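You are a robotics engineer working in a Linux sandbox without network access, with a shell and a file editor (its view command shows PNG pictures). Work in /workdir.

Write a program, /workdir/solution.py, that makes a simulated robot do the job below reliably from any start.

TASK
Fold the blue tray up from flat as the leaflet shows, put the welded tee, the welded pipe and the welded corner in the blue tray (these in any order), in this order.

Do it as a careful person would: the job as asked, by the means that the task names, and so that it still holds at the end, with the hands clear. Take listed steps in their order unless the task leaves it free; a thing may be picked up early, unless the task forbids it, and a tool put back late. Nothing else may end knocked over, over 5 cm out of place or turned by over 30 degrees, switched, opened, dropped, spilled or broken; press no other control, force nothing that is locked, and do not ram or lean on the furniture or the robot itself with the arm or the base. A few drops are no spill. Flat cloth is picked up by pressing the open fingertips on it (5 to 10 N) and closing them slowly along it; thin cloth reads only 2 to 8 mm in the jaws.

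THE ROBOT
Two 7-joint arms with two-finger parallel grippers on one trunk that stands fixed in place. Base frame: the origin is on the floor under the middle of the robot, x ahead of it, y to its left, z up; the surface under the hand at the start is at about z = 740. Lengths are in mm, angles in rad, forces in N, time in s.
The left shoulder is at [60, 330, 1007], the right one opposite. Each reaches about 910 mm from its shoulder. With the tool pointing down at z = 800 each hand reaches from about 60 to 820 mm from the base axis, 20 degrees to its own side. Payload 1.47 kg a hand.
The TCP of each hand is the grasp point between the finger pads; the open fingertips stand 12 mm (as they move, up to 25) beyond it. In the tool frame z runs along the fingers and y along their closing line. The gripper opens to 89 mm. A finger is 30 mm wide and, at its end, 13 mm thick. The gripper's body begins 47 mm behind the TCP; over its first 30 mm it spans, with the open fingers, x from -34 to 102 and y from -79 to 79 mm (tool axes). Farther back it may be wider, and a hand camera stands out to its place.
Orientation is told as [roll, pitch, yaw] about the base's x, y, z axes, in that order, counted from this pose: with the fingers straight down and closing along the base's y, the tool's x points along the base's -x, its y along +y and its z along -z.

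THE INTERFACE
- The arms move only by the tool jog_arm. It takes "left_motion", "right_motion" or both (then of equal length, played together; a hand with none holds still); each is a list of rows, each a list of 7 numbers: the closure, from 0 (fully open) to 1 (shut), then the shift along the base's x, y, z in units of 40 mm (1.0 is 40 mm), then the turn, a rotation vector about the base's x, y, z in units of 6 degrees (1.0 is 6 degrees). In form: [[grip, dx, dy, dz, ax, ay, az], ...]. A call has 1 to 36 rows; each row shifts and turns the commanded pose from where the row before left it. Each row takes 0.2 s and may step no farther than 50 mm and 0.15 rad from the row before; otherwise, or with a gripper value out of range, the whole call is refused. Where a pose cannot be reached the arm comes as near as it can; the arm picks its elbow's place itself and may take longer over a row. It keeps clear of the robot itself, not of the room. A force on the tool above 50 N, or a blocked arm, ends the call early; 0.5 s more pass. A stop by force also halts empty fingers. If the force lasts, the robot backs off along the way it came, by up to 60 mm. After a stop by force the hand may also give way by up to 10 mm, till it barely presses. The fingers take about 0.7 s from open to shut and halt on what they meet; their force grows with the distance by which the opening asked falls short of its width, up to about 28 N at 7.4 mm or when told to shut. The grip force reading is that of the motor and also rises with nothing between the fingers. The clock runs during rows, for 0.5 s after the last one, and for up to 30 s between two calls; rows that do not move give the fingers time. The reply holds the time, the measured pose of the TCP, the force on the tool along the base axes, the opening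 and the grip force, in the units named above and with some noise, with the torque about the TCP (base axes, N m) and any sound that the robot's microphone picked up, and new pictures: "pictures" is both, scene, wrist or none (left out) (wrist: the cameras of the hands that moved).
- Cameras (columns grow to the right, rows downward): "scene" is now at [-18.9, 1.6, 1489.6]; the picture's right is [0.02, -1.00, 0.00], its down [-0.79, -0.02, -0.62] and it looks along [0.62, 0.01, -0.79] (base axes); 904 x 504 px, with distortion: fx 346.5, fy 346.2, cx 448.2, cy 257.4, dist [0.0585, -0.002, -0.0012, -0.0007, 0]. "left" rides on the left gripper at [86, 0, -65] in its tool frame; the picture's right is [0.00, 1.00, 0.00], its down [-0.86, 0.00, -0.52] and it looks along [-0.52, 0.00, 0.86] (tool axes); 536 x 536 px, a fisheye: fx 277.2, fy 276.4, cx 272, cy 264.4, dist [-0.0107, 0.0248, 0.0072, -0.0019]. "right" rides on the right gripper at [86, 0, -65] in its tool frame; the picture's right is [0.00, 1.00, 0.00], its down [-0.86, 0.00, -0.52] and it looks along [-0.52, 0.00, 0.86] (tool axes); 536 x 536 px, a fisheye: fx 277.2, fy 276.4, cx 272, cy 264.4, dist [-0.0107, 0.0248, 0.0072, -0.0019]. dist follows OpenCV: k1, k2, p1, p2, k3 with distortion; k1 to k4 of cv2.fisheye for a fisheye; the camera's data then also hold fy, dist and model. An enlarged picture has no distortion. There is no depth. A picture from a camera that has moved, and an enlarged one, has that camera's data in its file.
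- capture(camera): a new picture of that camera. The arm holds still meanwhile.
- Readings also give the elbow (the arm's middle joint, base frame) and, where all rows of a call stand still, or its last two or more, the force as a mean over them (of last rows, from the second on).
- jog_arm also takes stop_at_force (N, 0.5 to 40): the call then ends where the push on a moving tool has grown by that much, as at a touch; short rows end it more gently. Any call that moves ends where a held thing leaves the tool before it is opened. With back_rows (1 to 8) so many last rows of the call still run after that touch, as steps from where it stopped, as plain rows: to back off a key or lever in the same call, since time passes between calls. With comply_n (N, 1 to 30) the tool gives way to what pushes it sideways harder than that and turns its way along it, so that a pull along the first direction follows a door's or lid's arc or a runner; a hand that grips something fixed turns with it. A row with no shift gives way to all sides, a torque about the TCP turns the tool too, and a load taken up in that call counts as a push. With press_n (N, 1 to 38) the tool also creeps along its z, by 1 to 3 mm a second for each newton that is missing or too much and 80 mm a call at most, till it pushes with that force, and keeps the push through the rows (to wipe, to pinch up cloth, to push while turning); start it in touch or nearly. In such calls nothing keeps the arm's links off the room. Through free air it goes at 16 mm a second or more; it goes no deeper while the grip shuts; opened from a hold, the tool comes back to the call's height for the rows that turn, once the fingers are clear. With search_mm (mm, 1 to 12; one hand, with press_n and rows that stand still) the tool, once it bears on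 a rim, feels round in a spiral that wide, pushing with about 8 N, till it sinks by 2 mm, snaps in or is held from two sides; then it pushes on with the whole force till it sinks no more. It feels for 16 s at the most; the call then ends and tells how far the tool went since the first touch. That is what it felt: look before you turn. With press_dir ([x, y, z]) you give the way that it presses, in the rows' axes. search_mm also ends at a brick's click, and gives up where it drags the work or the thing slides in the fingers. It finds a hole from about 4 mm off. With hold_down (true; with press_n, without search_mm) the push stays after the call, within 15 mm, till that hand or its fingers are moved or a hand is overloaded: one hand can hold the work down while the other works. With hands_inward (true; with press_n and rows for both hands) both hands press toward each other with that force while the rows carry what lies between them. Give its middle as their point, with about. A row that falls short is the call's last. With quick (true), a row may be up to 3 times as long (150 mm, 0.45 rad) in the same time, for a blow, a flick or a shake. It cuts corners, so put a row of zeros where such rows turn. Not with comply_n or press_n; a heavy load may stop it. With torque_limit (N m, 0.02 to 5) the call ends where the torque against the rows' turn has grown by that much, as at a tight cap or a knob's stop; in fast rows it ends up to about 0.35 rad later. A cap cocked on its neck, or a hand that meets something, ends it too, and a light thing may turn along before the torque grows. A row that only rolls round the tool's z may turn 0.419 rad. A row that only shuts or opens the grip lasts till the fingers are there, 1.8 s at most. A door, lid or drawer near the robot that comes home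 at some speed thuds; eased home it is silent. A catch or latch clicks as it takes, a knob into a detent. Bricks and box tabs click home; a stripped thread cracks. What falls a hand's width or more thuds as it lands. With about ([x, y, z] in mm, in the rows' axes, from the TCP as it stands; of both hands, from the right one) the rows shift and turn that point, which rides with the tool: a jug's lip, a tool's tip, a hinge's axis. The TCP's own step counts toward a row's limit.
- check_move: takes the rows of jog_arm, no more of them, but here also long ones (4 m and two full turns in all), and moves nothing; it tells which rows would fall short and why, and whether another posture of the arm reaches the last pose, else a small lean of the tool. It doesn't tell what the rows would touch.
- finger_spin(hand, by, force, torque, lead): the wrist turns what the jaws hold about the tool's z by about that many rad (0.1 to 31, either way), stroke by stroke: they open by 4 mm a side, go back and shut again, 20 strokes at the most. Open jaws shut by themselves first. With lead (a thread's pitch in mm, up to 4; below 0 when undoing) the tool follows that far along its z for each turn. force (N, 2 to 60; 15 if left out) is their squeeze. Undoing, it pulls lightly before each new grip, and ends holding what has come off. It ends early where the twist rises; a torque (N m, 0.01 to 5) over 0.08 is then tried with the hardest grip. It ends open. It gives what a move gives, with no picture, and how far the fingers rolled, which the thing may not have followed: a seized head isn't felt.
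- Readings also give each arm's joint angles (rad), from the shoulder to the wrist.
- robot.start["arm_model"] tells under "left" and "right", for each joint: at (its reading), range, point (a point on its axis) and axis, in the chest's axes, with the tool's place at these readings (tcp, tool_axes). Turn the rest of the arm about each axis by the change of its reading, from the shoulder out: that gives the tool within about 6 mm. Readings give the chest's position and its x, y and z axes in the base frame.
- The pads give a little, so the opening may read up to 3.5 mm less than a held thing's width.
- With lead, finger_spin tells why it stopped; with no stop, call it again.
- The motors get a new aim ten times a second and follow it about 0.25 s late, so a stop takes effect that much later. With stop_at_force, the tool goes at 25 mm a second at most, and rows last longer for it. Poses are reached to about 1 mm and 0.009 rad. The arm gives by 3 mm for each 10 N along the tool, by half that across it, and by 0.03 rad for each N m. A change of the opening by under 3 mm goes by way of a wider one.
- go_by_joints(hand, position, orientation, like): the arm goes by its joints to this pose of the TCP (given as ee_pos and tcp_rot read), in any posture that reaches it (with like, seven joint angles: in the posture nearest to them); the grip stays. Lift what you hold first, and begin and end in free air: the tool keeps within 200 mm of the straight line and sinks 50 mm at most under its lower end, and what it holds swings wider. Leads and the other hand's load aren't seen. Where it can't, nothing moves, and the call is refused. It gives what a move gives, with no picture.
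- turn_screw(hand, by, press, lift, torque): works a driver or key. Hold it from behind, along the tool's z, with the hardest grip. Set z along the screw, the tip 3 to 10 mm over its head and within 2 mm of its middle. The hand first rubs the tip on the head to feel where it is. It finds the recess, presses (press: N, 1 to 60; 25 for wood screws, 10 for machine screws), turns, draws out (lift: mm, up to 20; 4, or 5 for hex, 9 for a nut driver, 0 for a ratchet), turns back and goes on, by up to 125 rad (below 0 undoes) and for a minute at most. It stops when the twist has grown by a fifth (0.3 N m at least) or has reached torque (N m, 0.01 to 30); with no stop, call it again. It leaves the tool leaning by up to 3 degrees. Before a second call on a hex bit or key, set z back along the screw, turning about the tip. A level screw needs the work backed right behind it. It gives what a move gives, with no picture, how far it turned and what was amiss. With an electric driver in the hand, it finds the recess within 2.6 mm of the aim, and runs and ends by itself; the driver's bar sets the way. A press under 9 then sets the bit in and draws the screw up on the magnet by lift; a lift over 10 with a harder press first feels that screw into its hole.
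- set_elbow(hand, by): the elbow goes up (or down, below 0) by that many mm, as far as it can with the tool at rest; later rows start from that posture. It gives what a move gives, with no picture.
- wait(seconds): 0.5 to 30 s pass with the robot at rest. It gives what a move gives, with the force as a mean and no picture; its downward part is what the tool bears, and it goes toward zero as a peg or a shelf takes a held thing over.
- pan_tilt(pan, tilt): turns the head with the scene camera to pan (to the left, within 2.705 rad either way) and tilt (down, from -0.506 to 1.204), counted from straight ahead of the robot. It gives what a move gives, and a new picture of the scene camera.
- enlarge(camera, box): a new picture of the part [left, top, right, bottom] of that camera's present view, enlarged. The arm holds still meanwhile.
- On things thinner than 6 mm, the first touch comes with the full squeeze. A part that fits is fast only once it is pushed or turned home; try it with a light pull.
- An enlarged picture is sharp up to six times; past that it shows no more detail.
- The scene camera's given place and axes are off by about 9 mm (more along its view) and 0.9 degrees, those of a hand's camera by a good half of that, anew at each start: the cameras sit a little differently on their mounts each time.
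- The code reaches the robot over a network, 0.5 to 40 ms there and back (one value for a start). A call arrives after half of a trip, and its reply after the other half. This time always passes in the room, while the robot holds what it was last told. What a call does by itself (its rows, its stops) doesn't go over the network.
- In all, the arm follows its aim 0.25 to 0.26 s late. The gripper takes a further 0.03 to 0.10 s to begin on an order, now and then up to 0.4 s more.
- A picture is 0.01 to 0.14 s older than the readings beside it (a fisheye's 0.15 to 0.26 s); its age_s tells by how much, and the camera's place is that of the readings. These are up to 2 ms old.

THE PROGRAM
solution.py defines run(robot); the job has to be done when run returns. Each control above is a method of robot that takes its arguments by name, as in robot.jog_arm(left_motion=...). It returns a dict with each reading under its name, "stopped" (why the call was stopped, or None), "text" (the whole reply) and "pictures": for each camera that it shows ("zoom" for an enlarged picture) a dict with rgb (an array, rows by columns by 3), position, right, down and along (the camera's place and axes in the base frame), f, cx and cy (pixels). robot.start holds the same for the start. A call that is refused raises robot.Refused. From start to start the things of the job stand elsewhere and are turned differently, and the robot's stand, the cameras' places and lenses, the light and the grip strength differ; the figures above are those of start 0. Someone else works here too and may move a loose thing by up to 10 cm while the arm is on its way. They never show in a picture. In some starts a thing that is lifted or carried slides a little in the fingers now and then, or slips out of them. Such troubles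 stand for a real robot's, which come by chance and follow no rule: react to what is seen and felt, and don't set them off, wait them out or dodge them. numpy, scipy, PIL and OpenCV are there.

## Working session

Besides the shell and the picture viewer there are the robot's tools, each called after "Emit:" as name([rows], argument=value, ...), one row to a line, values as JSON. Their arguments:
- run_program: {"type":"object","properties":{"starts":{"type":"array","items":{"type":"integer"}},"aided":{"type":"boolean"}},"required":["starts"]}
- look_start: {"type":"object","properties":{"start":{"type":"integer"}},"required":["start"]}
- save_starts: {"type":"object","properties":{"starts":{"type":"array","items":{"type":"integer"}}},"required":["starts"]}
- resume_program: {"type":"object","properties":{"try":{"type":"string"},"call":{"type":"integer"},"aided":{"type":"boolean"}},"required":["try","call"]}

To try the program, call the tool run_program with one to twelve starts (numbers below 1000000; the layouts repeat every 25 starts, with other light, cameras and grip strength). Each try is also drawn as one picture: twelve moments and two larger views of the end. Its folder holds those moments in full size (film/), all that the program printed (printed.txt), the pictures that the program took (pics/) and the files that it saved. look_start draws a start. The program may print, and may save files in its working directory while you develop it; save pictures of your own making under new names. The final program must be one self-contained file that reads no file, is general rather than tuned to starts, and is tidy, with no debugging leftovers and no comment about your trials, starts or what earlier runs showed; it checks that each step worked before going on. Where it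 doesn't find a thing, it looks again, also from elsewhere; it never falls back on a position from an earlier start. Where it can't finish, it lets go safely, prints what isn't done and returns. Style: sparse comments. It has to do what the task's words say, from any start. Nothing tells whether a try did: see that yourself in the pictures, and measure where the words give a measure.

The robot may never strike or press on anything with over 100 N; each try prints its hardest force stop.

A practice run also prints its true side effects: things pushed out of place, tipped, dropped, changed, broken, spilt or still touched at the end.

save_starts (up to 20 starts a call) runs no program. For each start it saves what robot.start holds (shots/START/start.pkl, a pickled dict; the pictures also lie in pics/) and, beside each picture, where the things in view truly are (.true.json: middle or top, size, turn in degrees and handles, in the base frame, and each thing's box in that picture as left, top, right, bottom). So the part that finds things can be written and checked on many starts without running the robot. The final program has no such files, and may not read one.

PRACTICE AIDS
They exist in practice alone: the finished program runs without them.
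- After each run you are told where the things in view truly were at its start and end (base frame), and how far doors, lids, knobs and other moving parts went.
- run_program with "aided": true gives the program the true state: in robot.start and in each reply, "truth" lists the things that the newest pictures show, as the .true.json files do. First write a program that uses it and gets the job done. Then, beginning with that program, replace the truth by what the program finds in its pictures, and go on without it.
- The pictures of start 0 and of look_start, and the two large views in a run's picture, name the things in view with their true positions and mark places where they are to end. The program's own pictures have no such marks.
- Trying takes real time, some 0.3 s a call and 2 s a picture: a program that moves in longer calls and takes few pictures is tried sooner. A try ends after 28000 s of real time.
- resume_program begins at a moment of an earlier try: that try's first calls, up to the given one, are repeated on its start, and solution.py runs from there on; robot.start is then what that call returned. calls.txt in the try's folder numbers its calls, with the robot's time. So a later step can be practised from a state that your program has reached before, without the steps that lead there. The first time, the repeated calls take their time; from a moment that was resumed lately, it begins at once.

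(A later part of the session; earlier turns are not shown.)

```bash
cd /workdir/src; cat d_fold.py
```

```text
class Pair:
    """Both hands, shut, facing each other across the blank. The left one stands toward the yaw."""

    def __init__(self, arms, centre, yaw, mirrored):
        self.arms, self.mirrored = arms, mirrored
        self.floor = dict.fromkeys(HANDS, 0.0)
        self.bias = {h: np.zeros(2) for h in HANDS}
        self.put(centre, yaw)

    def put(self, centre, yaw):
        self.centre = centre
        self.out = {h: rz(yaw) @ vec(SIDE[h], 0, 0) for h in HANDS}
        self.axes = {'left': rz(yaw) @ DOWN, 'right': rz(yaw - 180 * self.mirrored) @ DOWN}

    def corner(self, hand):
        return vec(-15 * np.sign(self.axes[hand][:, 0] @ self.out[hand]), 0, 24.5)

    def pose(self, hand, x, z, push=0, lift=0, lean=1, roll=0):
        """The fingertips' inner edge x out from the centre and z up, bearing the forces push and lift."""
        out = self.out[hand]
        rot = turn(-out * np.radians(roll)) @ turn(np.cross(UP, out) * np.radians(lean)) @ self.axes[hand]
        place = self.centre + out * x + UP * (z + self.floor[hand]) - rot @ self.corner(hand)
        return place - self.arms.give(hand, out * push + UP * lift), rot, 1

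    def move(self, *way, **how):
        self.arms.both({h: [self.pose(h, *w) for w in way] for h in HANDS}, **how)

    def where(self, hand):
        place, rot = self.arms.pose(hand)
        offset = place + rot @ self.corner(hand) - self.centre
        return offset @ self.out[hand], offset[2] - self.floor[hand]

    def squeeze(self):
        return np.mean([self.arms.force(h) @ self.out[h] for h in HANDS])

    def land(self, x):
        """Sets the fingertips on the table; one beyond its edge stays a little below it."""
        for hand in HANDS:
            self.arms.move(hand, self.pose(hand, x, 130))
        self.move((x, 25))
        self.arms.settle(*HANDS)
        self.move((x, 8), step=20)
        depth = dict.fromkeys(HANDS, -0.5)
        for _ in range(3):
            self.arms.both({h: [self.pose(h, x, depth[h], lift=3)] * 4 for h in HANDS}, step=5)
            free = [h for h in HANDS if self.arms.force(h)[2] < 2]
            if not free:
                break
            for hand in free:
                depth[hand] -= 2
        for hand in HANDS:
            self.floor[hand] += 0 if hand in free else self.where(hand)[1]

    def track(self, x, z, push, lift=0):
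        """Moves both hands, then corrects their aims toward the squeeze and the height that were asked."""
        self.arms.both({h: [self.pose(h, x + self.bias[h][0], z + self.bias[h][1], push, lift)] * 3 for h in HANDS},
                       step=4)
        off_middle = (self.where('left')[0] - self.where('right')[0]) / 2
        for hand in HANDS:
            self.bias[hand][0] += np.clip(0.42 * (self.squeeze() - push) - 0.7 * off_middle * SIDE[hand], -3, 3)
            if z > 0:
                self.bias[hand][1] += np.clip(0.7 * (z - self.where(hand)[1]), -2, 2)


def carry(arms, tray, stations):
    """Slides the flat blank through (x, y, yaw) stations, squeezed between two opposite edges."""
    across = abs(tray.yaw) > 35
    edge, push = (WALL_EDGE, 15) if across else (FLAP_EDGE, 9)
    first = (tray.yaw + (0 if across else 90)) % 180
    offset = vec(0, 40 * across, 0)
    pair = Pair(arms, tray.centre + rz(first) @ offset, first, True)
    pair.land(edge + 14)
    pair.move((edge + 2, 0, 0, 1.5), step=4)
    for _ in range(3):
        pair.track(edge, 0, push, 2)
    for x, y, yaw in stations:
        if pair.squeeze() < push / 4:
            break
        now = first + yaw - tray.yaw
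        pair.put(vec(x, y, TABLE) + rz(now) @ offset, now)
        arms.both({h: [pair.pose(h, edge + pair.bias[h][0], 0, push, 2)] for h in HANDS}, step=6, swing=0.04)
        pair.track(edge, 0, push, 2)
    pair.move((edge + 10, 2), step=5)
    pair.move((edge + 10, 130))


def prise(pair, hinge, first_push, stages):
    """Squeezes two opposite edges and lifts them by friction till their creases yield."""
    edge = hinge + WALL
    pair.land(edge + 12)
    pair.move((edge + 2, 0, 0, 1.5), step=4)
    pair.track(edge, 0, first_push, 1.5)
    pair.track(edge, 7, first_push)
    for angle, push, lift in stages:
        pair.track(hinge + WALL * cos(angle), WALL * sin(angle) - angle / 15, push, lift)
    x, z = hinge + WALL * cos(angle), WALL * sin(angle)
    pair.move((x - 1, z - 4), (edge + 8, z - 6), (edge + 14, z), step=6)
    pair.move((edge + 14, 130))


def prise_walls(arms, tray, attempt):
    more = 4 * attempt
    prise(Pair(arms, tray.centre, tray.yaw, False), HALF_WIDTH, 12,
          ((7, 25 + more, 0), (14, 25 + more, 1), (22, 23 + more, 4), (31, 18 + more, 5)))


def prise_flaps(arms, tray, attempt):
    more = 2 * attempt
    prise(Pair(arms, tray.centre, tray.yaw + 90, True), FLAP_EDGE - WALL, 9,
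          ((7, 14 + more, 0), (14, 14 + more, 1), (24, 13 + more, 2), (35, 13 + more, 5), (47, 12 + more, 8)))


def raise_wall(arms, tray, hand):
    """Pushes a prised long wall far over, against its springing back; the other hand is a fence behind the tray."""
    pair = Pair(arms, tray.centre, tray.yaw, False)
    fence, opposite = OTHER[hand], tray.bend['wall', -SIDE[hand]]

    def at_edge(angle, push, drop):
        x = HALF_WIDTH + WALL * cos(angle) + 1.5 * sin(angle) - 0.65 * push
        return pair.pose(hand, x, WALL * sin(angle) - drop, push, 2, 1, np.clip((angle - 22) / 3, 0, 12))

    def on_face(angle, radius, push, lean, lift=0):
        return pair.pose(hand, 68 + radius * cos(angle) - 0.65 * push, 1.5 + radius * sin(angle), push, lift, lean, 12)

    if opposite > 70:
        x, z, lean, roll = HALF_WIDTH + 2.5, 2, 90 - min(opposite, 82), 12
    else:
        x, z, lean, roll = HALF_WIDTH + WALL * cos(opposite), max(1, WALL * sin(opposite) - 12), 1, 0
    arms.move(fence, pair.pose(fence, x + 20, 130, 0, 0, lean, roll))
    arms.move(hand, pair.pose(hand, WALL_EDGE + 12, 130))
    arms.both({fence: [pair.pose(fence, x + 20, 20, 0, 0, lean, roll)], hand: [pair.pose(hand, WALL_EDGE + 12, 20)]})
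    arms.settle(*HANDS)
    arms.both({fence: [pair.pose(fence, x + 12, z, 0, 0, lean, roll), pair.pose(fence, x, z, 0, 0, lean, roll)],
               hand: [pair.pose(hand, WALL_EDGE + 10, 2), at_edge(11, 0, 10)]}, step=6)
    arms.move(hand, *[at_edge(*stage) for stage in ((14, 9, 11), (22, 13, 12), (32, 11, 13), (44, 8, 14), (56, 6, 15),
                                                   (68, 5, 16), (80, 4, 16), (90, 4, 16))], step=4)
    arms.move(hand, *[on_face(a, 47, 4 * sin(a), 0.3 * (a - 90), -5 * cos(a)) for a in np.linspace(97, 140, 6)],
              *STILL * 2, step=4, swing=0.06)
    arms.call('wait', seconds=30)
    arms.move(hand, *[on_face(a, 50, 0, 10) for a in (120, 105, 90)], pair.pose(hand, 100, 45, 0, 0, 10, 12), step=8)
    arms.move(fence, pair.pose(fence, x + 25, z + 8, 0, 0, lean, roll), step=10)
    arms.both({h: [(arms.aim[h][0] + UP * 130, None, None)] for h in HANDS})


def press_down(arms, hand, waypoint, force):
    """Comes down onto a waypoint and leans on it."""
    place, rot, grip = waypoint
    arms.move(hand, (place + UP * 130, rot, grip), (place + UP * 12, None, None))
    arms.settle(hand)
    arms.move(hand, (place, rot, grip), (place - arms.give(hand, UP * force), None, None), *STILL * 3, step=4)
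    if arms.force(hand)[2] < force / 4:
        raise Trouble('nothing under the fingers')


def lift_off(arms, hand):
    arms.move(hand, (arms.pose(hand)[0] + UP * 3, None, None), step=4)
    arms.move(hand, (arms.aim[hand][0] + UP * 130, None, None))


def fold_ears(arms, tray, hand, sides):
    """Sweeps the ears of one end far inward while the other hand holds the floor."""
    end, rot = SIDE[hand], tray.rot @ rx(-12 * SIDE[hand]) @ DOWN

    def behind(side, angle, gap=0, lift=0):
        reach = 15 * abs(cos(angle)) + 8 * abs(sin(angle)) + 1.5 + gap
        x, y = HALF_WIDTH - 45 * sin(angle) + reach * cos(angle), EAR_HINGE + 45 * cos(angle) + reach * sin(angle)
        z = 25 + 55 * sin(min(angle, 90)) * cos(min(tray.bend['wall', side], 80))
        return tip_at(tray.at(side * x, end * y, z + lift), rot, 1)

    arms.move(hand, tip_at(tray.at(0, end * 170, 130), rot, 1))
    if tray.bend['outer', -end] > 80:
        hold_end(arms, tray, OTHER[hand])
    else:
        press_down(arms, OTHER[hand], tip_at(tray.at(0, -end * 90, CARD), tray.rot @ DOWN, 0.2), 16)
    arms.settle(hand)
    for side in sides:
        arms.move(hand, behind(side, 0, 24, 80), behind(side, 0, 24))
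        arms.move(hand, *[behind(side, a) for a in (*range(0, 91, 15), *np.linspace(102, 162, 6))], step=8)
        arms.call('wait', seconds=10)
        arms.move(hand, *[behind(side, a) for a in (140, 120, 100, 80, 60)], behind(side, 55, 5), step=10)
        arms.move(hand, behind(side, 55, 5, 80))
    let_go(arms, OTHER[hand])


def pin_floor(arms, tray, hand):
    end = SIDE[hand]
    rot = tray.rot @ rx(-24 * end) @ DOWN
    press_down(arms, hand, (tray.at(0, 30 * end, CARD) - rot @ vec(0, 8 * end, 24.5), rot, 1), 20)


def tuck_walls(arms, tray, hand, sides):
    """Pushes long walls that sag outward a little past upright."""
    end = SIDE[hand]
    rot = tray.rot @ rx(-10 * end) @ DOWN

    def beside(side, angle, z=48):
        return tip_at(tray.at(side * (83 + 60 * cos(angle)), 70 * end, z), rot, 1)

    pin_floor(arms, tray, OTHER[hand])
    for side in sides:
        arms.move(hand, beside(side, 50, 110), beside(side, 50))
        arms.move(hand, beside(side, 93), *STILL, step=6)
        arms.move(hand, beside(side, 75), step=2)
        arms.move(hand, beside(side, 60), beside(side, 60, 110))
    lift_off(arms, OTHER[hand])


def brace_ears(arms, tray, hand):
    """Bears down on both ears of one end, which holds the tray still and its long walls upright."""
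    end = SIDE[hand]
    rot = tray.rot @ rx(-8 * end) @ rz(90 * end) @ DOWN

    def astride(z, share, force=0):
        width = OPENING - share * max(0, sag[1] + sag[-1])
        place, _, grip = tip_at(tray.at((1 - share) * (sag[1] - sag[-1]) / 2, 106 * end, z), rot, closure(width))
        return place - arms.give(hand, UP * force), rot, grip

    sag = {s: WALL * sin(88 - tray.bend['wall', s]) for s in SIGNS}
    arms.move(hand, astride(140, 0), astride(80, 0))
    arms.settle(hand)
    arms.move(hand, astride(66, 0, 6), *STILL * 3, step=4)
    arms.move(hand, astride(65, 0.5, 11), *STILL * 2, astride(64, 1, 16), *STILL * 3, step=4)
    if arms.force(hand)[2] < 4:
        raise Trouble('no ears under the fingers')


def hold_end(arms, tray, hand):
    """Takes a finished end wall between the fingers and bears down on it."""
    end = SIDE[hand]
    place, rot = tray.at(0, 104.7 * end, 50), tray.rot @ DOWN
    arms.move(hand, (place + UP * 100, rot, closure(36)), (place + UP * 45, None, None))
    arms.settle(hand)
    arms.move(hand, (place, rot, None), (None, None, 1), *STILL * 4, step=15)
    if not 5 < arms.width(hand) < 14:
        raise Trouble('no end wall between the fingers')
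    arms.move(hand, (place - arms.give(hand, UP * 10), None, None), *STILL, step=4)


def let_go(arms, hand):
    if arms.width(hand) < 36:
        arms.move(hand, (None, None, closure(36)), *STILL * 3)
    lift_off(arms, hand)


def at_end(arms, tray, hand, u, z, width, lean, twist=35, push=0, lift=0):
    """The waypoint with the inner finger's corner u beyond the end's crease and z up."""
    end = SIDE[hand]
    rot = tray.rot @ rx(-end * lean) @ ry(-twist) @ DOWN
    place, _, grip = tip_at(tray.at(-2, end * (HALF_LENGTH + u), z), rot, closure(width), -end)
    return place - rot @ vec(15, 0, 0) - arms.give(hand, tray.rot @ vec(0, end * push, lift)), rot, grip


def pinch(arms, tray, hand, z, width):
    return at_end(arms, tray, hand, -3.3 - width / 2, z, width, 0)


def roll_end(arms, tray, hand):
    """One finger stands the outer wall up, the other rolls the inner wall over the ears. True if it ends pinched."""
    pose = partial(at_end, arms, tray, hand)

    def ray(angle):
        return vec(cos(angle), sin(angle))

    def on_inner(outer, inner, along):
        strip = outer + 0.29 * (inner - outer)
        return vec(0, 1.5) + OUTER * ray(outer) + STRIP * ray(strip) + along * ray(inner) + 1.5 * ray(inner - 90)

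    def shove(outer, inner, lean, width, twist=0, push=2):
        u, z = on_inner(outer, inner, INNER) - 13 * ray(max(inner, 90 - lean)) + 10 * ray(-lean)
        return pose(u, max(z, 1 + (width + 8) * sin(lean)), width, lean, twist, push)

    def span(inner, along, lean, lift, slack=0):
        u, z = on_inner(89, inner, along)
        return pose(u, z, (2.5 - u) / cos(lean) + slack, lean, lift=lift)

    arms.move(hand, pose(155, 140, 10, 0, 0), pose(155, 20, 10, 0, 0))
    arms.settle(hand)
    arms.move(hand, pose(153, 1, 10, 0, 0), shove(0, 12, 0, 10), shove(0, 20, 0, 10, 0, 5), shove(0, 30, 0, 10, 0, 5),
              shove(0, 42, 0, 10, 0, 4), shove(0, 55, 5, 10), shove(0, 66, 15, 10), shove(2, 70, 32, 10), step=6, swing=0.08)
    arms.move(hand, shove(10, 78, 32, 25, 6), shove(20, 90, 30, 45, 12), shove(35, 106, 28, 62, 20),
              shove(50, 122, 28, 62, 28), shove(65, 139, 28, 62, 35), shove(78, 152, 30, 62, 35, 1),
              span(165, 38, 30, 1, 10), *STILL * 2, step=6, swing=0.08)
    for stage in ((180, 36, 30, 2, 2), (192, 33, 27, 3), (205, 30, 22, 3), (220, 26, 15, 2), (235, 22, 8, 1),
                  (250, 19, 3, 0), (260, 17, 0, 0)):
        arms.move(hand, span(*stage), *STILL * 2, step=3, swing=0.04)
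        if norm(arms.force(hand)) > 25:
            return False
    arms.move(hand, pinch(arms, tray, hand, 52, 7), *STILL * 3, step=2)
    return True


def pinch_end(arms, tray, hand):
    """Takes an end wall that is rolled but not locked between the fingers."""
    arms.move(hand, pinch(arms, tray, hand, 150, 30), pinch(arms, tray, hand, 80, 30))
    arms.settle(hand)
    arms.move(hand, pinch(arms, tray, hand, 52, 30), step=8)
    arms.move(hand, pinch(arms, tray, hand, 52, 7), *STILL * 3, step=2)
    return True


def press_home(arms, tray, hand):
    """With the end wall lightly between the fingers: slides down it till the palm presses the tabs in."""
    clicks = arms.clicks
    for z in (44, 34, 24):
        arms.move(hand, pinch(arms, tray, hand, z, 7), *STILL * 2, step=2)
    for width in (7, 9, 5):
        arms.move(hand, pinch(arms, tray, hand, 20, width), *STILL * 3, step=2)
        for z in np.arange(15, -18, -2.5):
            arms.move(hand, pinch(arms, tray, hand, z, width), *STILL * 2, step=2)
            if arms.force(hand)[2] > (30 if arms.clicks >= clicks + 2 else 36):
                break
        if arms.clicks > clicks:
            return


def leave_end(arms, hand):
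    arms.move(hand, (None, None, min(0.8, arms.grip[hand])), *STILL * 3)
    arms.move(hand, (arms.aim[hand][0] + UP * 20, None, None), (None, None, min(0.5, arms.grip[hand])), *STILL * 3, step=10)
    arms.move(hand, (arms.aim[hand][0] + UP * 120, None, None))
```

```bash
cd /workdir/src; cat b_tray.py c_eyes.py; cat x_jam.py x_job.py z_dbg.py y_truth.py
```

```text
# The blank, in its own axes: x across the tray, y along it. Sides (x) and ends (y) are told by their sign.
HALF_WIDTH, HALF_LENGTH, CARD = 66.5, 108.0, 3.0
WALL, OUTER, STRIP, INNER = 63.0, 63.5, 7.0, 60.5
EAR_HINGE = 105.0
WALL_EDGE = HALF_WIDTH + WALL
FLAP_EDGE = HALF_LENGTH + OUTER + STRIP + INNER
SIGNS = (1, -1)
CREASES = ([('wall', s) for s in SIGNS] + [('ear', s, e) for s in SIGNS for e in SIGNS]
           + [(name, e) for name in ('outer', 'strip', 'inner') for e in SIGNS])


class Thing:
    """Something that lies on the table at x and y, turned by yaw degrees."""

    def __init__(self, x, y, yaw):
        self.centre, self.yaw, self.rot = vec(x, y, TABLE), yaw, rz(yaw)

    def at(self, x, y, z):
        return self.centre + self.rot @ vec(x, y, z)

    def local(self, points):
        return (points - self.centre) @ self.rot

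    def moved(self, x, y, yaw):
        other = copy.copy(self)
        Thing.__init__(other, x, y, yaw)
        return other

    def shifted(self, shift):
        return self.moved(*(vec(*self.centre[:2], self.yaw) + shift))


class Tray(Thing):
    """The blank, with how far each crease is bent, in degrees."""
    colour, radius = 'blue', 150

    def __init__(self, x, y, yaw, bend=None):
        super().__init__(x, y, yaw)
        self.bend = bend or dict.fromkeys(CREASES, 0.0)

    def flap(self, end):
        """The slope of the inner wall: 0 when flat, 270 when it hangs down inside."""
        return sum(self.bend[name, end] for name in ('outer', 'strip', 'inner'))

    def hidden(self):
        """The creases that are rolled into an end wall; only then does it stay upright."""
        return [c for c in CREASES if c[0] in ('ear', 'strip', 'inner') and self.bend['outer', c[-1]] > 80]

    def bent(self, bend):
        return Tray(*self.centre[:2], self.yaw, {**self.bend, **bend})

    def panels(self):
        """Each panel's origin and its axes: along its crease, away from it, and out of its inner face."""
        x, y, z = self.rot.T

        def hinged(origin, along, out, normal, angle):
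            c, s = cos(angle), sin(angle)
            return origin, np.array([along, out * c + normal * s, normal * c - out * s])

        middle = self.centre + z * CARD / 2
        frames = {('floor',): (middle, self.rot.T)}
        for s in SIGNS:
            origin, axes = frames['wall', s] = hinged(middle + s * HALF_WIDTH * x, y, s * x, z, self.bend['wall', s])
            for e in SIGNS:
                frames['ear', s, e] = hinged(origin + e * EAR_HINGE * y, axes[1], e * y, axes[2], self.bend['ear', s, e])
            origin, axes = middle, np.array([x, s * y, z])
            for name, length in (('outer', HALF_LENGTH), ('strip', OUTER), ('inner', STRIP)):
                origin, axes = frames[name, s] = hinged(origin + length * axes[1], *axes, self.bend[name, s])
        return frames

    def solids(self):
        return [origin + OUTLINES[name[0]] @ axes[:2] for name, (origin, axes) in self.panels().items()]

    def covers(self, point):
        """Whether a point lies well within the flat blank."""
        x, y = np.abs(self.local(point)[:2])
        return (x < WALL_EDGE - 20 and y < 150) or (x < 45 and y < FLAP_EDGE - 20)

    def points(self):
        return np.vstack([origin + RIMS[name[0]][:, :2] @ axes[:2] for name, (origin, axes) in self.panels().items()])


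def rim(corners, spacing=6):
    """Points along a polygon's sides, each with the way that its side runs."""
    corners = np.array(corners, float)
    points = []
    for start, stop in zip(corners, np.roll(corners, -1, axis=0)):
        count = int(norm(stop - start) / spacing)
        points += [[*(start + (stop - start) * (i + 0.5) / count), *(stop - start) / norm(stop - start)]
                   for i in range(count)]
    return np.array(points)


def rectangle(x0, y0, x1, y1):
    return [(x0, y0), (x1, y0), (x1, y1), (x0, y1)]


OUTLINES = {'floor': rectangle(-HALF_WIDTH, -HALF_LENGTH, HALF_WIDTH, HALF_LENGTH),
            'wall': rectangle(-106.3, -1.5, 106.3, WALL),
            'ear': [(3.8, -1.5), (60.9, -1.5), (58.3, 37.5), (45, 62.2), (7.1, 62.2), (3.8, 58.1)],
            'outer': rectangle(-67.3, -1.5, 67.3, OUTER + 1.3),
            'strip': rectangle(-63.3, -1.5, 63.3, STRIP + 1.5),
            'inner': [(-63.3, 0), (63.3, 0), (60, INNER), (-60, INNER)]}
RIMS = {name: rim(corners) for name, corners in OUTLINES.items()}
RIMS['floor'] = np.vstack([rim(rectangle(35.5 * s - 14, 101.5 * e - 2.4, 35.5 * s + 14, 101.5 * e + 2.4)[::-1])
                           for s in SIGNS for e in SIGNS])


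# Each part is a prism: its length, the convex pieces of its profile, and the rolls in which it can lie (None: on end).
PRISMS = {'tee': (56, [rectangle(-20, -18, 20, -12), rectangle(-3, -12, 3, 18)], (0, 119.5, None)),
          'pipe': (40, [[(16.2 * cos(a), 16.2 * sin(a)) for a in range(0, 360, 20)]], (None, 0)),
          'corner': (36, [rectangle(-20, -20, 20, -14), rectangle(-20, -14, -14, 20)], (None, 0, 225))}
LEAVES = {'tee': [(0, 6, 0, 6)], 'corner': [(9, -17, 90, 6), (-17, 9, 0, 6)],
          'pipe': [(0, 0, yaw, 32) for yaw in range(0, 180, 30)]}


class Part(Thing):
    colour, radius = 'steel', 25

    def __init__(self, name, roll, x, y, yaw):
        super().__init__(x, y, yaw)
        self.name, self.roll = name, roll
        self.length, profile, rolls = PRISMS[name]
        self.usual = roll == rolls[0]
        lie = np.eye(3) if roll is None else rx(90) @ rz(roll)
        pieces = [np.array([(*corner, z) for corner in piece for z in (-self.length / 2, self.length / 2)]) @ lie.T
                  for piece in profile]
        low, high = np.vstack(pieces).min(axis=0), np.vstack(pieces).max(axis=0)
        self.pieces = [piece - ((low[0] + high[0]) / 2, 0, low[2]) for piece in pieces]
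        self.height = high[2] - low[2]

    def solids(self):
        return [self.centre + piece @ self.rot.T for piece in self.pieces]

    def points(self):
        shares = np.linspace(0, 1, 5)[:, None, None, None]
        return np.vstack([(shares * s + (1 - shares) * s[:, None]).reshape(-1, 3) for s in self.solids()])

    def grasps(self):
        """Where the fingertips may close on it: the point between them, the heading of their line, the width."""
        if self.roll is None:
            return [(self.at(x, y, self.height - 25), self.yaw + yaw, width) for x, y, yaw, width in LEAVES[self.name]]
        by_ends = self.at(0, 0, 4), self.yaw + 90, self.length
        if self.name == 'corner' and self.roll == 0:
            by_ends = self.at(-8, 0, 4), *by_ends[1:]
        if self.name == 'corner':
            return [by_ends]
        if self.name == 'pipe':
            return [(self.at(0, 0, 5), self.yaw, 32), by_ends]
        return [(self.at(0, 0, 13), self.yaw, 6), by_ends] if self.usual else [by_ends]


class Leaflet(Thing):
    """An easel, told by the middle of its foot. Its board leans back along its x."""
    HALF, DEPTH, SLOPE, LEAN = 210, 193, 297, 27

    def points(self):
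        return np.array([self.at(up * sin(self.LEAN), y, up * cos(self.LEAN))
                         for up in np.linspace(0, self.SLOPE, 20) for y in np.linspace(-self.HALF, self.HALF, 29)])

    def solids(self):
        base = [self.at(self.DEPTH, s * self.HALF, 0) for s in SIGNS]
        return [np.vstack([self.points()[[0, 28, -29, -1]], base])]


class Eyes:
    """Takes the pictures and keeps what is known of the cameras' errors."""

    def __init__(self, arms):
        self.arms = arms
        self.errors = {camera: np.zeros(6) for camera in CAMERAS}
        self.lenses = dict(arms.state['pictures'])
        self.mounts = {}
        for hand in HANDS:
            (place, rot), lens = arms.pose(hand), self.lenses[hand]
            self.mounts[hand] = (lens['position'] - place) @ rot, camera_axes(lens) @ rot

    def turn_head(self, pan, tilt):
        self.lenses.update(self.arms.call('pan_tilt', pan=pan, tilt=tilt)['pictures'])

    def zoom(self, camera, points, grain=2.0):
        """An enlarged view of the part of a camera's picture that holds these points."""
        lens = self.lenses[camera]
        place, axes = lens['position'], camera_axes(lens)
        if camera in HANDS:
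            (origin, rot), (offset, axes) = self.arms.pose(camera), self.mounts[camera]
            place, axes = origin + rot @ offset, axes @ rot.T
        local = (points - place) @ axes.T
        off_axis = norm(local[:, :2]) + 1e-6
        angle = np.minimum(np.arctan2(off_axis, local[:, 2]), 1.4)
        radius = lens['f'] * (angle if camera in HANDS else np.tan(angle))
        pixels = local[:, :2] * (radius / off_axis)[:, None] + (lens['cx'], lens['cy'])
        size = vec(*lens['rgb'].shape[1::-1])
        box = *np.clip(pixels.min(axis=0), 0, size - 40), *np.clip(pixels.max(axis=0), 40, size)
        picture = self.arms.call('enlarge', camera=camera, box=[int(v) for v in box])['pictures']['zoom']
        return View(camera, picture, self.errors[camera], points.mean(axis=0), grain)

    def around(self, camera, points, margin, grain=2.0):
        shifts = margin * np.vstack([np.eye(3), -np.eye(3)])
        return self.zoom(camera, np.vstack([np.vstack(points) + shift for shift in shifts]), grain)

    def wide(self, camera='scene'):
        return self.zoom(camera, np.array([(x, y, TABLE) for x in (310, 950) for y in (-620, 620)]))

    def search(self, tray):
        """Looks for the tray all over the table."""
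        views = [self.wide()]
        tries = (tray.moved(x, y, yaw) for x in range(400, 800, 40) for y in range(-360, 361, 40) for yaw in range(-90, 90, 15))
        return climb(max(tries, key=lambda t: likeness(t, views)), views, (16, 8, 4, 2))

    def measure(self, tray):
        """With both hands at rest: where the tray is and how it is bent, starting from what is expected."""
        for _ in range(4):
            views = [self.around(camera, tray.solids(), 35) for camera in CAMERAS]
            start, tray = tray, read_tray(tray, views)
            if coverage(tray, views) < 0.75:
                tray = self.search(start)
            elif norm(tray.centre - start.centre) < 25:
                return tray
        raise GiveUp('the tray is not to be seen')

    def calibrate(self, tray):
        """Looks at the flat blank from many sides and corrects the cameras so that their pictures agree."""
        views = [self.around(camera, tray.solids(), 25) for camera in CAMERAS]
        for hand in HANDS:
            side = SIDE[hand]
            middle = vec(min(tray.centre[0], 520), side * max(side * tray.centre[1], -40), TABLE + 210)
            for yaw in (10 * side, 110 * side):
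                self.arms.move(hand, (middle - rz(yaw) @ vec(80, 0, 0) + (0, 60 * side, 0), rz(yaw) @ DOWN, 0), *STILL * 2)
                views.append(self.around(hand, tray.solids(), 25))
            self.arms.rest(hand)
        return fit_tray(tray, views, self.errors, (25, 16, 10, 6, 3, 1.5, 1.5))

    def find_parts(self, table, known, names):
        """With both hands at rest: those of the named parts that lie on the table."""
        parts, names, checked = [], list(names), []
        for camera in CAMERAS:
            wide = self.wide(camera) if names else None
            while names and (places := [place for place in table.blobs(wide, known + parts)
                                        if all(norm(place - other) > 10 for other in checked)]):
                checked.append(place := places[0])
                views = [self.around(c, [place], 70, 0.8) for c in ('scene', nearer_hand(place))]
                part = read_part(names, place, views)
                if coverage(part, views) > 0.6 and all(norm(part.centre - p.centre) > 25 for p in parts):
                    parts.append(part)
                    names.remove(part.name)
        return parts

def rel(arms, tag='', cams=('scene',)):
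    for c in cams: arms.call('capture', camera=c)
    t = true_tray(); L = TRUTH.pop('leaflet', None)
    print(arms.n, tag, 't=%.0f' % arms.state['clock'], *['%s %s %s' % (h[0], arms.pose(h)[0] - (0, 0, 740), arms.force(h)) for h in HANDS],
          '| T %d %d %d' % (*t.centre[:2], t.yaw), *[''.join(map(str, k)) + '=%.0f' % v for k, v in t.bend.items() if abs(v) > 3], (L['centre'], L['yaw']) if L else '')
    return t
def topview(job, name, x0=950, x1=330, y0=420, y1=-420, k=1.2):
    v = job.eyes.zoom('scene', np.array([(x, y, TABLE) for x in (x0, x1) for y in (y0, y1)]))
    X, Y = np.meshgrid(np.arange(x0, x1, -k), np.arange(y0, y1, -k), indexing='ij')
    uv = v.project(np.stack([X, Y, X * 0 + 742], -1)).astype('f4')
    cv2.imwrite(name, cv2.remap(v.picture['rgb'], uv[..., 0], uv[..., 1], cv2.INTER_CUBIC)[..., ::-1])
def poker(hand, point, way, lean, force=0, lift=0, arms=None):
    """closed fingers; the leading bottom edge at point; way = horizontal push direction"""
    yaw = wrist_yaw(hand, point, heading(way) + 90)
    rot = turn(np.cross(UP, way) * -np.radians(lean)) @ rz(yaw) @ DOWN
    corner = vec(15 * np.sign(rot[:, 0] @ way), 0, 24.5)
    place = point - rot @ corner
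    if arms: place = place - arms.give(hand, -way * force + UP * lift)
    return place, rot, 1
def clip(poly, axis, sign, bound):
    out = []
    for a, b in zip(poly, np.roll(poly, -1, axis=0)):
        da, db = sign * (a[axis] - bound), sign * (b[axis] - bound)
        if da >= 0: out.append(a)
        if da * db < 0: out.append(a + (b - a) * da / (da - db))
    return np.array(out).reshape(-1, 2)
def overlaps(t, l):
    res = {}
    for n, s in zip(t.panels(), t.solids()):
        p = l.local(s)[:, :2]
        for axis, sign, bound in ((0, 1, 0), (1, 1, -l.HALF), (1, -1, l.HALF)): p = clip(p, axis, sign, bound) if len(p) else p
        if len(p): res[n] = p
    return res
def true_leaflet():
    t = TRUTH['leaflet']; yaw = wrap(t['yaw'] + 90, 180)
    return Leaflet(*(vec(*t['centre']) - rz(yaw) @ vec(94, 0, 0))[:2], yaw)
def rel(arms, tag='', cams=('scene',)):
    for c in cams: arms.call('capture', camera=c)
    t = true_tray(); l = true_leaflet() if 'leaflet' in TRUTH else None
    print(arms.n, tag, 't=%.0f' % arms.state['clock'], *['%s %s %s' % (h[0], arms.pose(h)[0] - (0, 0, 740), np.round(arms.force(h)).astype(int)) for h in HANDS],
          '| T %d %d %d' % (*t.centre[:2], t.yaw), *[''.join(map(str, k)) + '=%.0f' % v for k, v in t.bend.items() if abs(v) > 4],
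          *(['L %d %d %d |' % (*l.centre[:2], l.yaw)] + ['%s:%.0f' % (''.join(map(str, n))[:1] + ''.join(map(str, n[1:])), p[:, 0].max()) for n, p in overlaps(t, l).items()] if l else []))
    return t, l

_zoom = Eyes.zoom
def _zoom2(s, cam, pts, grain=2.0):
    v = _zoom(s, cam, pts, grain); s.arms.state['errors'] = dict(s.errors); record('zoom', s.arms, {cam: v.picture}); return v
Eyes.zoom = _zoom2
def sp(p): return '%s/%s(%.0f %.0f %.0f)' % (p.name, p.roll, *p.centre[:2], p.yaw)
def _wrap(cls, name, after):
    f = getattr(cls, name)
    def g(s, *a, **k):
        r = f(s, *a, **k); after(s, r, *a); return r
    g.__name__ = name; setattr(cls, name, g)
_wrap(Job, 'look', lambda s, r: print(s.arms.n, show(s.tray), ('| ' + show(true_tray())) if TRUTH else ''))
_wrap(Job, 'survey', lambda s, r: print('   parts', *[sp(p) for p in s.parts], 'front', s.table.front(40), 'leaflet %.0f %.0f %.1f' % (*s.table.leaflet.centre[:2], s.table.leaflet.yaw) if s.table.leaflet else None))
_wrap(Job, 'check_inside', lambda s, r: print('   inside', *[sp(p) for p in s.inside]))
_wrap(Eyes, 'calibrate', lambda s, r, t: print('   cal', {k: np.round(v, 2).tolist() for k, v in s.errors.items()}))
_att = Job.attempt
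def _att2(s, step, *a):
    print('>>', s.arms.n, step.__name__, *[sp(x) if isinstance(x, Part) else x for x in a if isinstance(x, (str, int, Part, list))]); return _att(s, step, *a)
Job.attempt = _att2
_pick = pick
def pick(arms, hand, g):
    print('   pick', hand, sp(g.part), 'yaw %.0f lean %.0f w %.0f' % (g.yaw, g.lean, g.width)); _pick(arms, hand, g); print('   width', arms.width(hand))
_bring = bring
def bring(arms, hand, g, goal, floor):
    print('   to', sp(goal)); _bring(arms, hand, g, goal, floor)
_run = run
def run(robot):
    import traceback, sys
    try: (MAIN or _run)(robot)
    except Exception: print(*traceback.format_exc().split('\n')[-8:], sep='\n')
    _print(open('log.txt').read()[-200:].split('\n')[-2])
MAIN = None
def resumed(robot, err, tray=None):
    s = robot.start
    r = robot.jog_arm(pictures='both', **{h + '_motion': [[closure(s[h + '_gripper_width']), 0, 0, 0, 0, 0, 0]] for h in HANDS})
    s.update(r); job = Job(robot)
    job.eyes.errors.update({k: np.array(v) for k, v in err.items()})
    if tray:
        x, y, yaw, *b = tray
        keys = [('wall', 1), ('wall', -1), ('ear', 1, 1), ('ear', -1, 1), ('ear', 1, -1), ('ear', -1, -1)] + [(n, e) for e in SIGNS for n in ('outer', 'strip', 'inner')]
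        job.tray = Tray(x, y, yaw).bent(dict(zip(keys, b)))
    return job
SNAPS = []
def snap(job, pts, cams=('scene',), margin=60):
    for c in cams: SNAPS.append(job.eyes.around(c, pts, margin).picture['rgb'])
def sheet(cols=4, w=400, name='sheet.png'):
    ims = [cv2.resize(i, (w, w * 3 // 4), interpolation=cv2.INTER_AREA) for i in SNAPS]
    ims += [ims[0] * 0] * (-len(ims) % cols)
    cv2.imwrite(name, np.vstack([np.hstack(ims[k:k + cols]) for k in range(0, len(ims), cols)])[..., ::-1])
WATCH = []; WHOLE = True
_mv = Arms.move
def _mv2(s, h, *way, **kw):
    if not WATCH or h != WATCH[0]: return _mv(s, h, *way, **kw)
    r = True
    for w in ([way] if WHOLE else [[x] for x in way]):
        r = _mv(s, h, *w, **kw)
        if w[0] is STILL[0] or s.pose(h)[0][2] > 860: continue
        s.call('capture', camera='scene'); e = SIDE[h]
        if TRUTH:
            b = true_tray()
            print('   ', s.n, len(SNAPS), 'p', s.pose(h)[0] - (0, 0, 740), s.force(h), 'w', s.width(h), '%.0f %.0f %.0f |' % (b.bend['outer', e], b.bend['strip', e], b.flap(e)), ' '.join('%.0f' % b.bend[k] for k in (('ear', 1, e), ('ear', -1, e), ('wall', 1), ('wall', -1))), '| %d %d %d' % (*b.centre[:2], b.yaw))
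        if len(WATCH) > 1: WATCH[1]()
    return r
Arms.move = _mv2
_TR = open('trace.txt', 'w', buffering=1)
_call3 = Arms.call
def _call4(s, control, **a):
    r = _call3(s, control, **a)
    if control != 'enlarge' and 'left_ee_pos' in r:
        _print(s.n, control[:4], *['%s %s %s w%.1f' % (h[0], s.pose(h)[0] - (0, 0, 740), s.force(h), s.width(h)) for h in HANDS], '|', *[np.round(s.state[h + '_joint angles'], 1) for h in HANDS], file=_TR)
    return r
Arms.call = _call4
JOB = []
_ji = Job.__init__
def _ji2(s, r): _ji(s, r); JOB.append(s)
Job.__init__ = _ji2
def shot(tag, pts, margin=60):
    for c in ('scene',): cv2.imwrite('shot_%d_%s.png' % (JOB[0].arms.n, tag), JOB[0].eyes.around(c, pts, margin).picture['rgb'][..., ::-1])


import pickle as _pk, time as _time
np.set_printoptions(precision=1, suppress=True, linewidth=200)
TRUTH = {}
_LOG = open('log.txt', 'w', buffering=1); _print = print
def print(*a, **k): _print(*a, **k, file=_LOG)
RECORD = []
_init = Arms.__init__
def _init2(self, robot):
    _init(self, robot)
    if 'arm_model' not in self.state: self.state['arm_model'] = _ARM
    _note(robot.start)
Arms.__init__ = _init2
def _note(r):
    for t in r.get('truth', []) or []: TRUTH[t['name'].replace('blue tray ', '')] = t
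_call = Arms.call
def _call2(self, control, **a):
    r = _call(self, control, **a); _note(r); self.n = getattr(self, 'n', 0) + 1
    if r.get('stopped') and 'as much as was asked' not in r['stopped']: print('   STOP', self.n, r['stopped'][:160])
    if 'left_ee_pos' in r:
        for l in r['text'].split('\n'):
            if l and not l.startswith(('left_', 'right_', 'clock', 'chest', 'head', 'left joints', 'right joints', 'stopped in', 'stops so far')): print('  >', self.n, l[:200])
    return r
Arms.call = _call2
def record(tag, arms, pics):
    pics = {k: {**v, 'rgb': cv2.imencode('.png', v['rgb'])[1]} for k, v in pics.items()}
    _pk.dump(dict(tag=tag, n=arms.n, pics=pics, truth=dict(TRUTH), state={k: v for k, v in arms.state.items() if k not in ('pictures', 'truth')}), open('rec.pkl', 'ab'))
_BOXES=[((-29,29),(-50,50),(-100,-47)),((-38,38),(-50,50),(-215,-100)),((-8,8),(-81,81),(-100,-36)),((68,104),(-16,16),(-104,-60)),((25,70),(-6,6),(-130,-90)),((-67,-30),(-22,22),(-145,-95)),((-15,15),(-14,14),(-47,24.5))]
_B=np.array(_BOXES,float)
_P=np.vstack([np.array(np.meshgrid(*[np.linspace(a,b,max(2,int((b-a)/12)+1)) for a,b in bx])).reshape(3,-1).T for bx in _BOXES])
def _gap(a,b):
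    X=((_P@a[1].T+a[0])-b[0])@b[1]
    d=np.maximum(np.maximum(_B[None,:,:,0]-X[:,None],X[:,None]-_B[None,:,:,1]),0)
    return np.linalg.norm(d,axis=2).min()
_both=Arms.both
def _both2(s,ways,step=40,swing=.14,**kw):
    p={h:list(s.aim[h]) for h in HANDS}; m={h:s.rows(h,w,step,swing)[0] for h,w in ways.items()}; worst=1e9
    for i in range(max(len(v) for v in m.values())):
        for h,v in m.items():
            if i<len(v): p[h]=[p[h][0]+40*np.array(v[i][1:4]),turn(np.radians(6*np.array(v[i][4:])))@p[h][1]]
        if np.linalg.norm(p['left'][0]-p['right'][0])<330: worst=min(worst,_gap(p['left'],p['right']))
    if worst<12: print('   !! hand gap %.0f at'%worst,getattr(s,'n',0))
    if worst<3: raise RuntimeError('hands would meet')
    return _both(s,ways,step,swing,**kw)
Arms.both=_both2
_ARM={'left': {'at': [0.68644, -0.26372, -0.24016, 1.9998, -0.06301, 1.39853, -2.67629], 'range': [[-3.05433, 3.05433], [-2.02458, 2.05949], [-3.05433, 3.05433], [-0.05236, 3.15905], [-3.05433, 3.05433], [-1.65806, 3.10669], [-3.05433, 3.05433]], 'point': [[60.0, 330.0, 0.0], [60.0, 330.0, 0.0], [0.9, 378.4, 282.9], [46.9, 356.8, 296.2], [362.6, 204.0, 313.6], [362.6, 204.0, 313.6], [430.5, 169.9, 216.6]], 'axis': [[0.0, 0.0, -1.0], [0.6337, 0.7736, 0.0], [0.2016, -0.1651, -0.9654], [0.4379, 0.8969, -0.062], [-0.8806, 0.4418, 0.1715], [0.4484, 0.8938, 0.0], [0.0, -0.0001, 1.0]], 'slides': [False, False, False, False, False, False, False], 'tcp': [430.5, 169.9, 66.8], 'tool_axes': [[-1.0, -0.0004, 0.0], [-0.0004, 1.0, 0.0001], [0.0, 0.0001, -1.0]]}, 'right': {'at': [1.4872, -0.42883, -0.88855, 2.05792, -0.3365, 1.37427, -2.4281], 'range': [[-3.05433, 3.05433], [-2.02458, 2.05949], [-3.05433, 3.05433], [-0.05236, 3.15905], [-3.05433, 3.05433], [-1.65806, 3.10669], [-3.05433, 3.05433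]], 'point': [[60.0, -330.0, 0.0], [60.0, -330.0, 0.0], [49.8, -451.4, 266.5], [92.9, -424.8, 280.2], [374.5, -215.1, 285.6], [374.5, -215.1, 285.6], [432.2, -165.4, 188.7]], 'axis': [[0.0, 0.0, 1.0], [-0.9965, 0.0835, 0.0], [-0.0347, -0.4144, 0.9094], [-0.5693, 0.7561, 0.3228], [0.7421, 0.6416, -0.194], [-0.6542, 0.7563, -0.0012], [0.0017, -0.0001, -1.0]], 'slides': [False, False, False, False, False, False, False], 'tcp': [432.4, -165.4, 38.9], 'tool_axes': [[-1.0, 0.0003, -0.0017], [0.0003, 1.0, -0.0001], [0.0017, -0.0001, -1.0]]}}


def true_tray(T=None):
    T = T or TRUTH
    b = T['blue tray']; t = Tray(*b['centre'][:2], wrap(b['yaw'] - 90, 180))
    for n, v in T.items():
        if 'now' not in v or not n.startswith(('left', 'right', 'front', 'back')): continue
        e = 1 if n.startswith('left') else -1; s = 1 if 'back' in n else -1
        if abs(wrap(b['yaw'] + 90 - t.yaw)) > 90: e, s = -e, -s
        k = ('ear', s, e) if 'ear' in n else ('outer', e) if 'outer' in n else ('inner', e) if 'inner' in n else ('strip', e) if 'top' in n else ('wall', s)
        t.bend[k] = v['now']
    return t
def show(t):
    b = t.bend
    return '%.1f %.1f %.1f W %.0f %.0f E+ %.0f %.0f E- %.0f %.0f F+ %.0f %.0f %.0f F- %.0f %.0f %.0f' % (*t.centre[:2], t.yaw, b['wall', 1], b['wall', -1], b['ear', 1, 1], b['ear', -1, 1], b['ear', 1, -1], b['ear', -1, -1], *[b[n, e] for e in SIGNS for n in ('outer', 'strip', 'inner')])
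```

```bash
cd /workdir; ls dev | head -50; ls runs | sed 's/_start.*//' | uniq | tail -30 | tr '\n' ' '; ls runs/081_start0; for d in runs/0{6[4-9],7[0-9],8[01]}_*; do echo -n "$(basename $d) "; done
```

```text
arms.py
clear.py
d_free_pin.py
e1.py
e10.py
e11.py
e12.py
e13.py
e14.py
e15.py
e16.py
e17.py
e18.py
e19.py
e2.py
e20.py
e21.py
e3.py
e4.py
e5.py
e6.py
e7.py
e8.py
e9.py
ends.py
kin.py
lib0.py
mk.sh
mont.py
pair.py
sol_063.py
sol_074.py
sol_first_full.py
sol_fold_ok.py
steps.py
top.py
052 053 054 055 056 057 058 059 060 061 062 063 064 065 066 067 068 069 070 071 072 073 074 075 076 077 078 079 080 081 calls.txt
film
film.png
log.txt
pics
printed.txt
rec.pkl
solution.py
top1.png
trace.txt
064_start30 065_start30 066_start27 067_start27 068_start27 069_start27 070_start27 071_start27 072_start27 073_start27 074_start27 075_start0 076_start0 077_start0 077_start3 077_start4 077_start8 077_start9 078_start0 078_start4 078_start8 078_start9 079_start0 079_start4 079_start8 079_start9 080_start0 080_start4 080_start8 080_start9 081_start0 081_start4 081_start8 081_start9 
```

```bash
cd /workdir; for d in runs/075_start0 runs/076_start0; do echo == $d; awk '/^def MAIN/{p=1} p' $d/solution.py | cut -c1-220 | head -40; head -40 $d/log.txt | cut -c1-170; done; ls runs | grep -E '^0(4|5|6)' | tr '\n' ' '
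```

```text
== runs/075_start0
def MAIN(robot):
    job = Job(robot); arms = job.arms
    arms.rest(*HANDS); job.eyes.turn_head(0, 0.9)
    t, l = rel(arms)
    pin = t.at(-60, -85, CARD); face = l.at(6, -135, 14)
    way = (face - pin) * (1, 1, 0); way /= norm(way)
    arms.move('right', poker('right', face - way * 25 + UP * 130, way, 25), poker('right', face - way * 25, way, 25))
    arms.settle('right')
    rot = rz(heading(way) + 90) @ DOWN
    rot = rx(-20) @ rz(wrist_yaw('left', pin, heading(way) + 90)) @ DOWN
    press_down(arms, 'left', tip_at(pin + UP * 2, rot, 1), 36)
    rel(arms, 'pin')
    for d in range(-8, 110, 6):
        arms.move('right', poker('right', face + way * d, way, 25), *STILL * 4, step=3)
        rel(arms, d)
        if norm(arms.force('right')) > 40: break
    arms.call('wait', seconds=20); rel(arms, 'wait')
    arms.move('right', poker('right', face - way * 25, way, 25), poker('right', face - way * 25 + UP * 130, way, 25))
    lift_off(arms, 'left'); arms.rest(*HANDS); rel(arms, 'end')
    shot('end', [vec(650, -30, 740)], 250)
  File "solution.py", line 1491, in rel
    t, l = true_tray(), true_leaflet(); p = l.local(t.centre)
                        ~~~~~~~~~~~~^^
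  File "solution.py", line 1487, in true_leaflet
    t = TRUTH['leaflet']; yaw = t['yaw']
        ~~~~~^^^^^^^^^^^
KeyError: 'leaflet'

== runs/076_start0
def MAIN(robot):
    job = Job(robot); arms = job.arms
    arms.rest(*HANDS); job.eyes.turn_head(0, 0.9)
    t = rel(arms); l = Leaflet(752, -96, 0.5); topview(job, 'top0.png')
    pin = t.at(-60, -85, CARD); face = l.at(6, -135, 14)
    way = (face - pin) * (1, 1, 0); way /= norm(way)
    arms.move('right', poker('right', face - way * 25 + UP * 130, way, 25), poker('right', face - way * 25, way, 25))
    arms.settle('right')
    rot = rz(heading(way) + 90) @ DOWN
    rot = rx(-20) @ rz(wrist_yaw('left', pin, heading(way) + 90)) @ DOWN
    press_down(arms, 'left', tip_at(pin + UP * 2, rot, 1), 36)
    rel(arms, 'pin')
    for d in range(-8, 110, 6):
        arms.move('right', poker('right', face + way * d, way, 25), *STILL * 4, step=3)
        rel(arms, d)
        if norm(arms.force('right')) > 40: break
    arms.call('wait', seconds=20); rel(arms, 'wait')
    arms.move('right', poker('right', face - way * 25, way, 25), poker('right', face - way * 25 + UP * 130, way, 25))
    lift_off(arms, 'left'); arms.rest(*HANDS); rel(arms, 'end')
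    topview(job, 'top1.png')
7  t=13 l [440.  460.2 259.9] [-0.2 -0.2  0.6] r [ 439.8 -460.1  259.8] [-0.1  0.2  0.3] | T 618 -36 -16 
14 pin t=27 l [537.3 -92.5  28.1] [ 4.7 -5.4 33.4] r [ 717.4 -203.7   29.1] [-0.3  0.4 -0.4] | T 618 -36 -16 ([848.0, -96.0, 874.0], -89.0)
16 -8 t=29 l [537.3 -92.4  28.1] [ 4.7 -5.1 34.2] r [ 730.2 -216.9   31.9] [-0.1 -0.5 -0.4] | T 618 -36 -16 ([848.0, -96.0, 874.0], -89.0)
18 -2 t=31 l [537.2 -92.4  28.1] [ 4.6 -4.  34.5] r [ 735.5 -219.5   31.6] [-0.9 -0.1 -1.1] | T 618 -36 -16 ([849.0, -96.0, 874.0], -89.0)
20 4 t=33 l [537.1 -92.3  28.1] [ 4.3 -5.4 34.2] r [ 738.3 -219.9   31.8] [-5.5  2.   1. ] | T 618 -36 -16 ([850.0, -96.0, 873.0], -89.0)
22 10 t=35 l [537.1 -92.3  28.1] [ 5.1 -5.4 33.8] r [ 741.1 -220.4   31.7] [-9.3  3.2  0.2] | T 618 -36 -16 ([851.0, -95.0, 873.0], -89.0)
24 16 t=37 l [537.3 -92.3  28.1] [ 5.4 -5.4 33.8] r [ 745.  -220.9   32.3] [-13.3   6.    2.2] | T 618 -36 -16 ([853.0, -94.0, 873.0], -88.0)
26 22 t=39 l [537.3 -92.3  28.1] [ 4.6 -5.8 33.3] r [ 749.3 -221.9   32.6] [-13.9   6.5   3.5] | T 618 -36 -16 ([855.0, -93.0, 873.0], -87.0)
28 28 t=41 l [537.7 -92.4  28.1] [ 6.2 -6.5 33.8] r [ 754.1 -222.5   33. ] [-16.8   8.4   5.6] | T 618 -36 -16 ([857.0, -91.0, 873.0], -86.0)
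30 34 t=43 l [537.8 -92.4  28.1] [ 6.3 -7.1 33.6] r [ 759.3 -225.2   34.3] [-16.9   8.9   5.8] | T 619 -36 -16 ([859.0, -89.0, 873.0], -85.0)
32 40 t=45 l [537.9 -92.3  28.2] [ 7.2 -7.6 32.9] r [ 764.3 -228.5   35. ] [-16.3   7.1   5.9] | T 619 -36 -16 ([861.0, -88.0, 873.0], -85.0)
34 46 t=46 l [537.9 -92.3  28.2] [ 6.6 -6.9 33.5] r [ 769.1 -230.4   35.4] [-17.2   8.4   7.1] | T 619 -36 -16 ([863.0, -87.0, 873.0], -84.0)
36 52 t=48 l [538.3 -92.4  28.2] [ 7.6 -7.9 32.3] r [ 774.5 -232.5   35.7] [-18.6   8.9   7.1] | T 619 -36 -16 ([866.0, -86.0, 873.0], -83.0)
38 58 t=50 l [538.4 -92.4  28.3] [ 7.5 -7.8 32.3] r [ 780.  -235.2   36. ] [-19.2   8.8   7.9] | T 620 -36 -16 ([868.0, -85.0, 873.0], -82.0)
40 64 t=52 l [538.6 -92.5  28.4] [ 8.3 -7.1 32.5] r [ 785.2 -239.1   36.2] [-19.    8.    8.6] | T 620 -36 -16 ([870.0, -84.0, 873.0], -81.0)
42 70 t=54 l [538.8 -92.5  28.4] [ 7.7 -7.9 31.7] r [ 790.9 -243.6   36.9] [-17.7   8.9   8.5] | T 620 -37 -16 ([873.0, -83.0, 873.0], -80.0)
44 76 t=56 l [539.  -92.6  28.4] [ 8.3 -7.4 32.4] r [ 796.1 -244.5   36.6] [-20.7   8.8   9.6] | T 620 -37 -16 ([875.0, -82.0, 873.0], -79.0)
46 82 t=58 l [539.1 -92.3  28.4] [ 9.2 -7.6 32.4] r [ 802.  -249.1   37.1] [-19.3   7.    9.3] | T 621 -37 -16 ([878.0, -81.0, 873.0], -78.0)
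48 88 t=60 l [539.2 -92.2  28.4] [ 9.4 -8.4 32.4] r [ 808.1 -253.6   37.3] [-17.3   6.    9. ] | T 621 -37 -17 ([880.0, -80.0, 873.0], -78.0)
50 94 t=62 l [539.3 -92.2  28.4] [ 9.4 -7.8 31.5] r [ 814.  -256.6   37. ] [-17.3   6.4   9.5] | T 621 -38 -17 ([882.0, -79.0, 873.0], -77.0)
52 100 t=64 l [539.5 -92.2  28.4] [ 9.5 -8.4 31.4] r [ 819.1 -261.5   37.1] [-15.7   6.1   9.7] | T 622 -38 -17 ([884.0, -78.0, 873.0], -76.0)
54 106 t=66 l [539.6 -92.2  28.4] [ 9.1 -8.  33.3] r [ 824.4 -266.2   37.1] [-14.1   5.9   8.7] | T 622 -38 -17 ([886.0, -78.0, 873.0], -75.0)
56 wait t=86 l [538.9 -91.3  28.4] [ 6.  -5.2 33.8] r [ 827.7 -273.9   32.5] [-0.6  0.3  0.1] | T 622 -38 -18 ([889.0, -77.0, 873.0], -74.0)
66 end t=104 l [440.1 459.8 259.8] [-0.3 -0.6  0.2] r [ 439.8 -460.3  260.1] [-0.5  0.6  0.1] | T 622 -38 -18 ([889.0, -78.0, 873.0], -74.0)
040_start8 041_start3 041_start8 042_start3 042_start8 043_start3 044_start3 044_start8 045_start0 045_start3 046_start3 047_start3 048_start0 048_start4 048_start9 049_start0 049_start4 050_start6 050_start9 051_start6 052_start6 053_start6 054_start7 055_start7 056_start6 057_start6 058_start25 058_start26 058_start27 058_start28 058_start29 058_start30 058_start32 058_start33 058_start34 058_start35 058_start36 059_start31 060_start26 060_start27 060_start35 061_start26 062_start26 063_start27 063_start30 063_start32 064_start30 065_start30 066_start27 067_start27 068_start27 069_start27 
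```

```bash
cd /workdir; for d in runs/*_start0 runs/*_start4 runs/*_start9 runs/*_start3; do [ -f $d/solution.py ] && echo "$(basename $d) $(stat -c %y $d/solution.py | cut -c6-16) $(wc -l < $d/calls.txt) $(grep -c -i leaflet $d/solution.py)"; done | sort | tr '\n' ';'
```

```text
002_start0 12-21 07:09 7 0;038_start0 12-21 10:22 34 0;041_start3 12-21 10:32 10 0;042_start3 12-21 10:35 33 0;043_start3 12-21 10:40 51 0;044_start3 12-21 10:45 5 0;045_start0 12-21 10:48 3 0;045_start3 12-21 10:49 95 0;046_start3 12-21 10:54 71 0;047_start3 12-21 10:57 76 0;048_start0 12-21 11:02 3 0;048_start4 12-21 11:02 3 0;048_start9 12-21 11:02 3 0;049_start0 12-21 11:03 36 0;049_start4 12-21 11:03 36 0;050_start9 12-21 11:12 30 0;075_start0 12-21 17:19 7 11;076_start0 12-21 17:20 67 9;077_start0 12-21 17:26 53 14;077_start3 12-21 17:26 86 14;077_start4 12-21 17:26 29 14;077_start9 12-21 17:26 14 14;078_start0 12-21 17:41 138 23;078_start4 12-21 17:41 48 23;078_start9 12-21 17:41 53 23;079_start0 12-21 18:11 10 16;079_start4 12-21 18:11 10 16;079_start9 12-21 18:11 49 16;080_start0 12-21 18:15 10 16;080_start4 12-21 18:16 42 16;080_start9 12-21 18:15 90 16;081_start0 12-21 18:27 30 34;081_start4 12-21 18:27 157 34;081_start9 12-21 18:27 196 34;
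```

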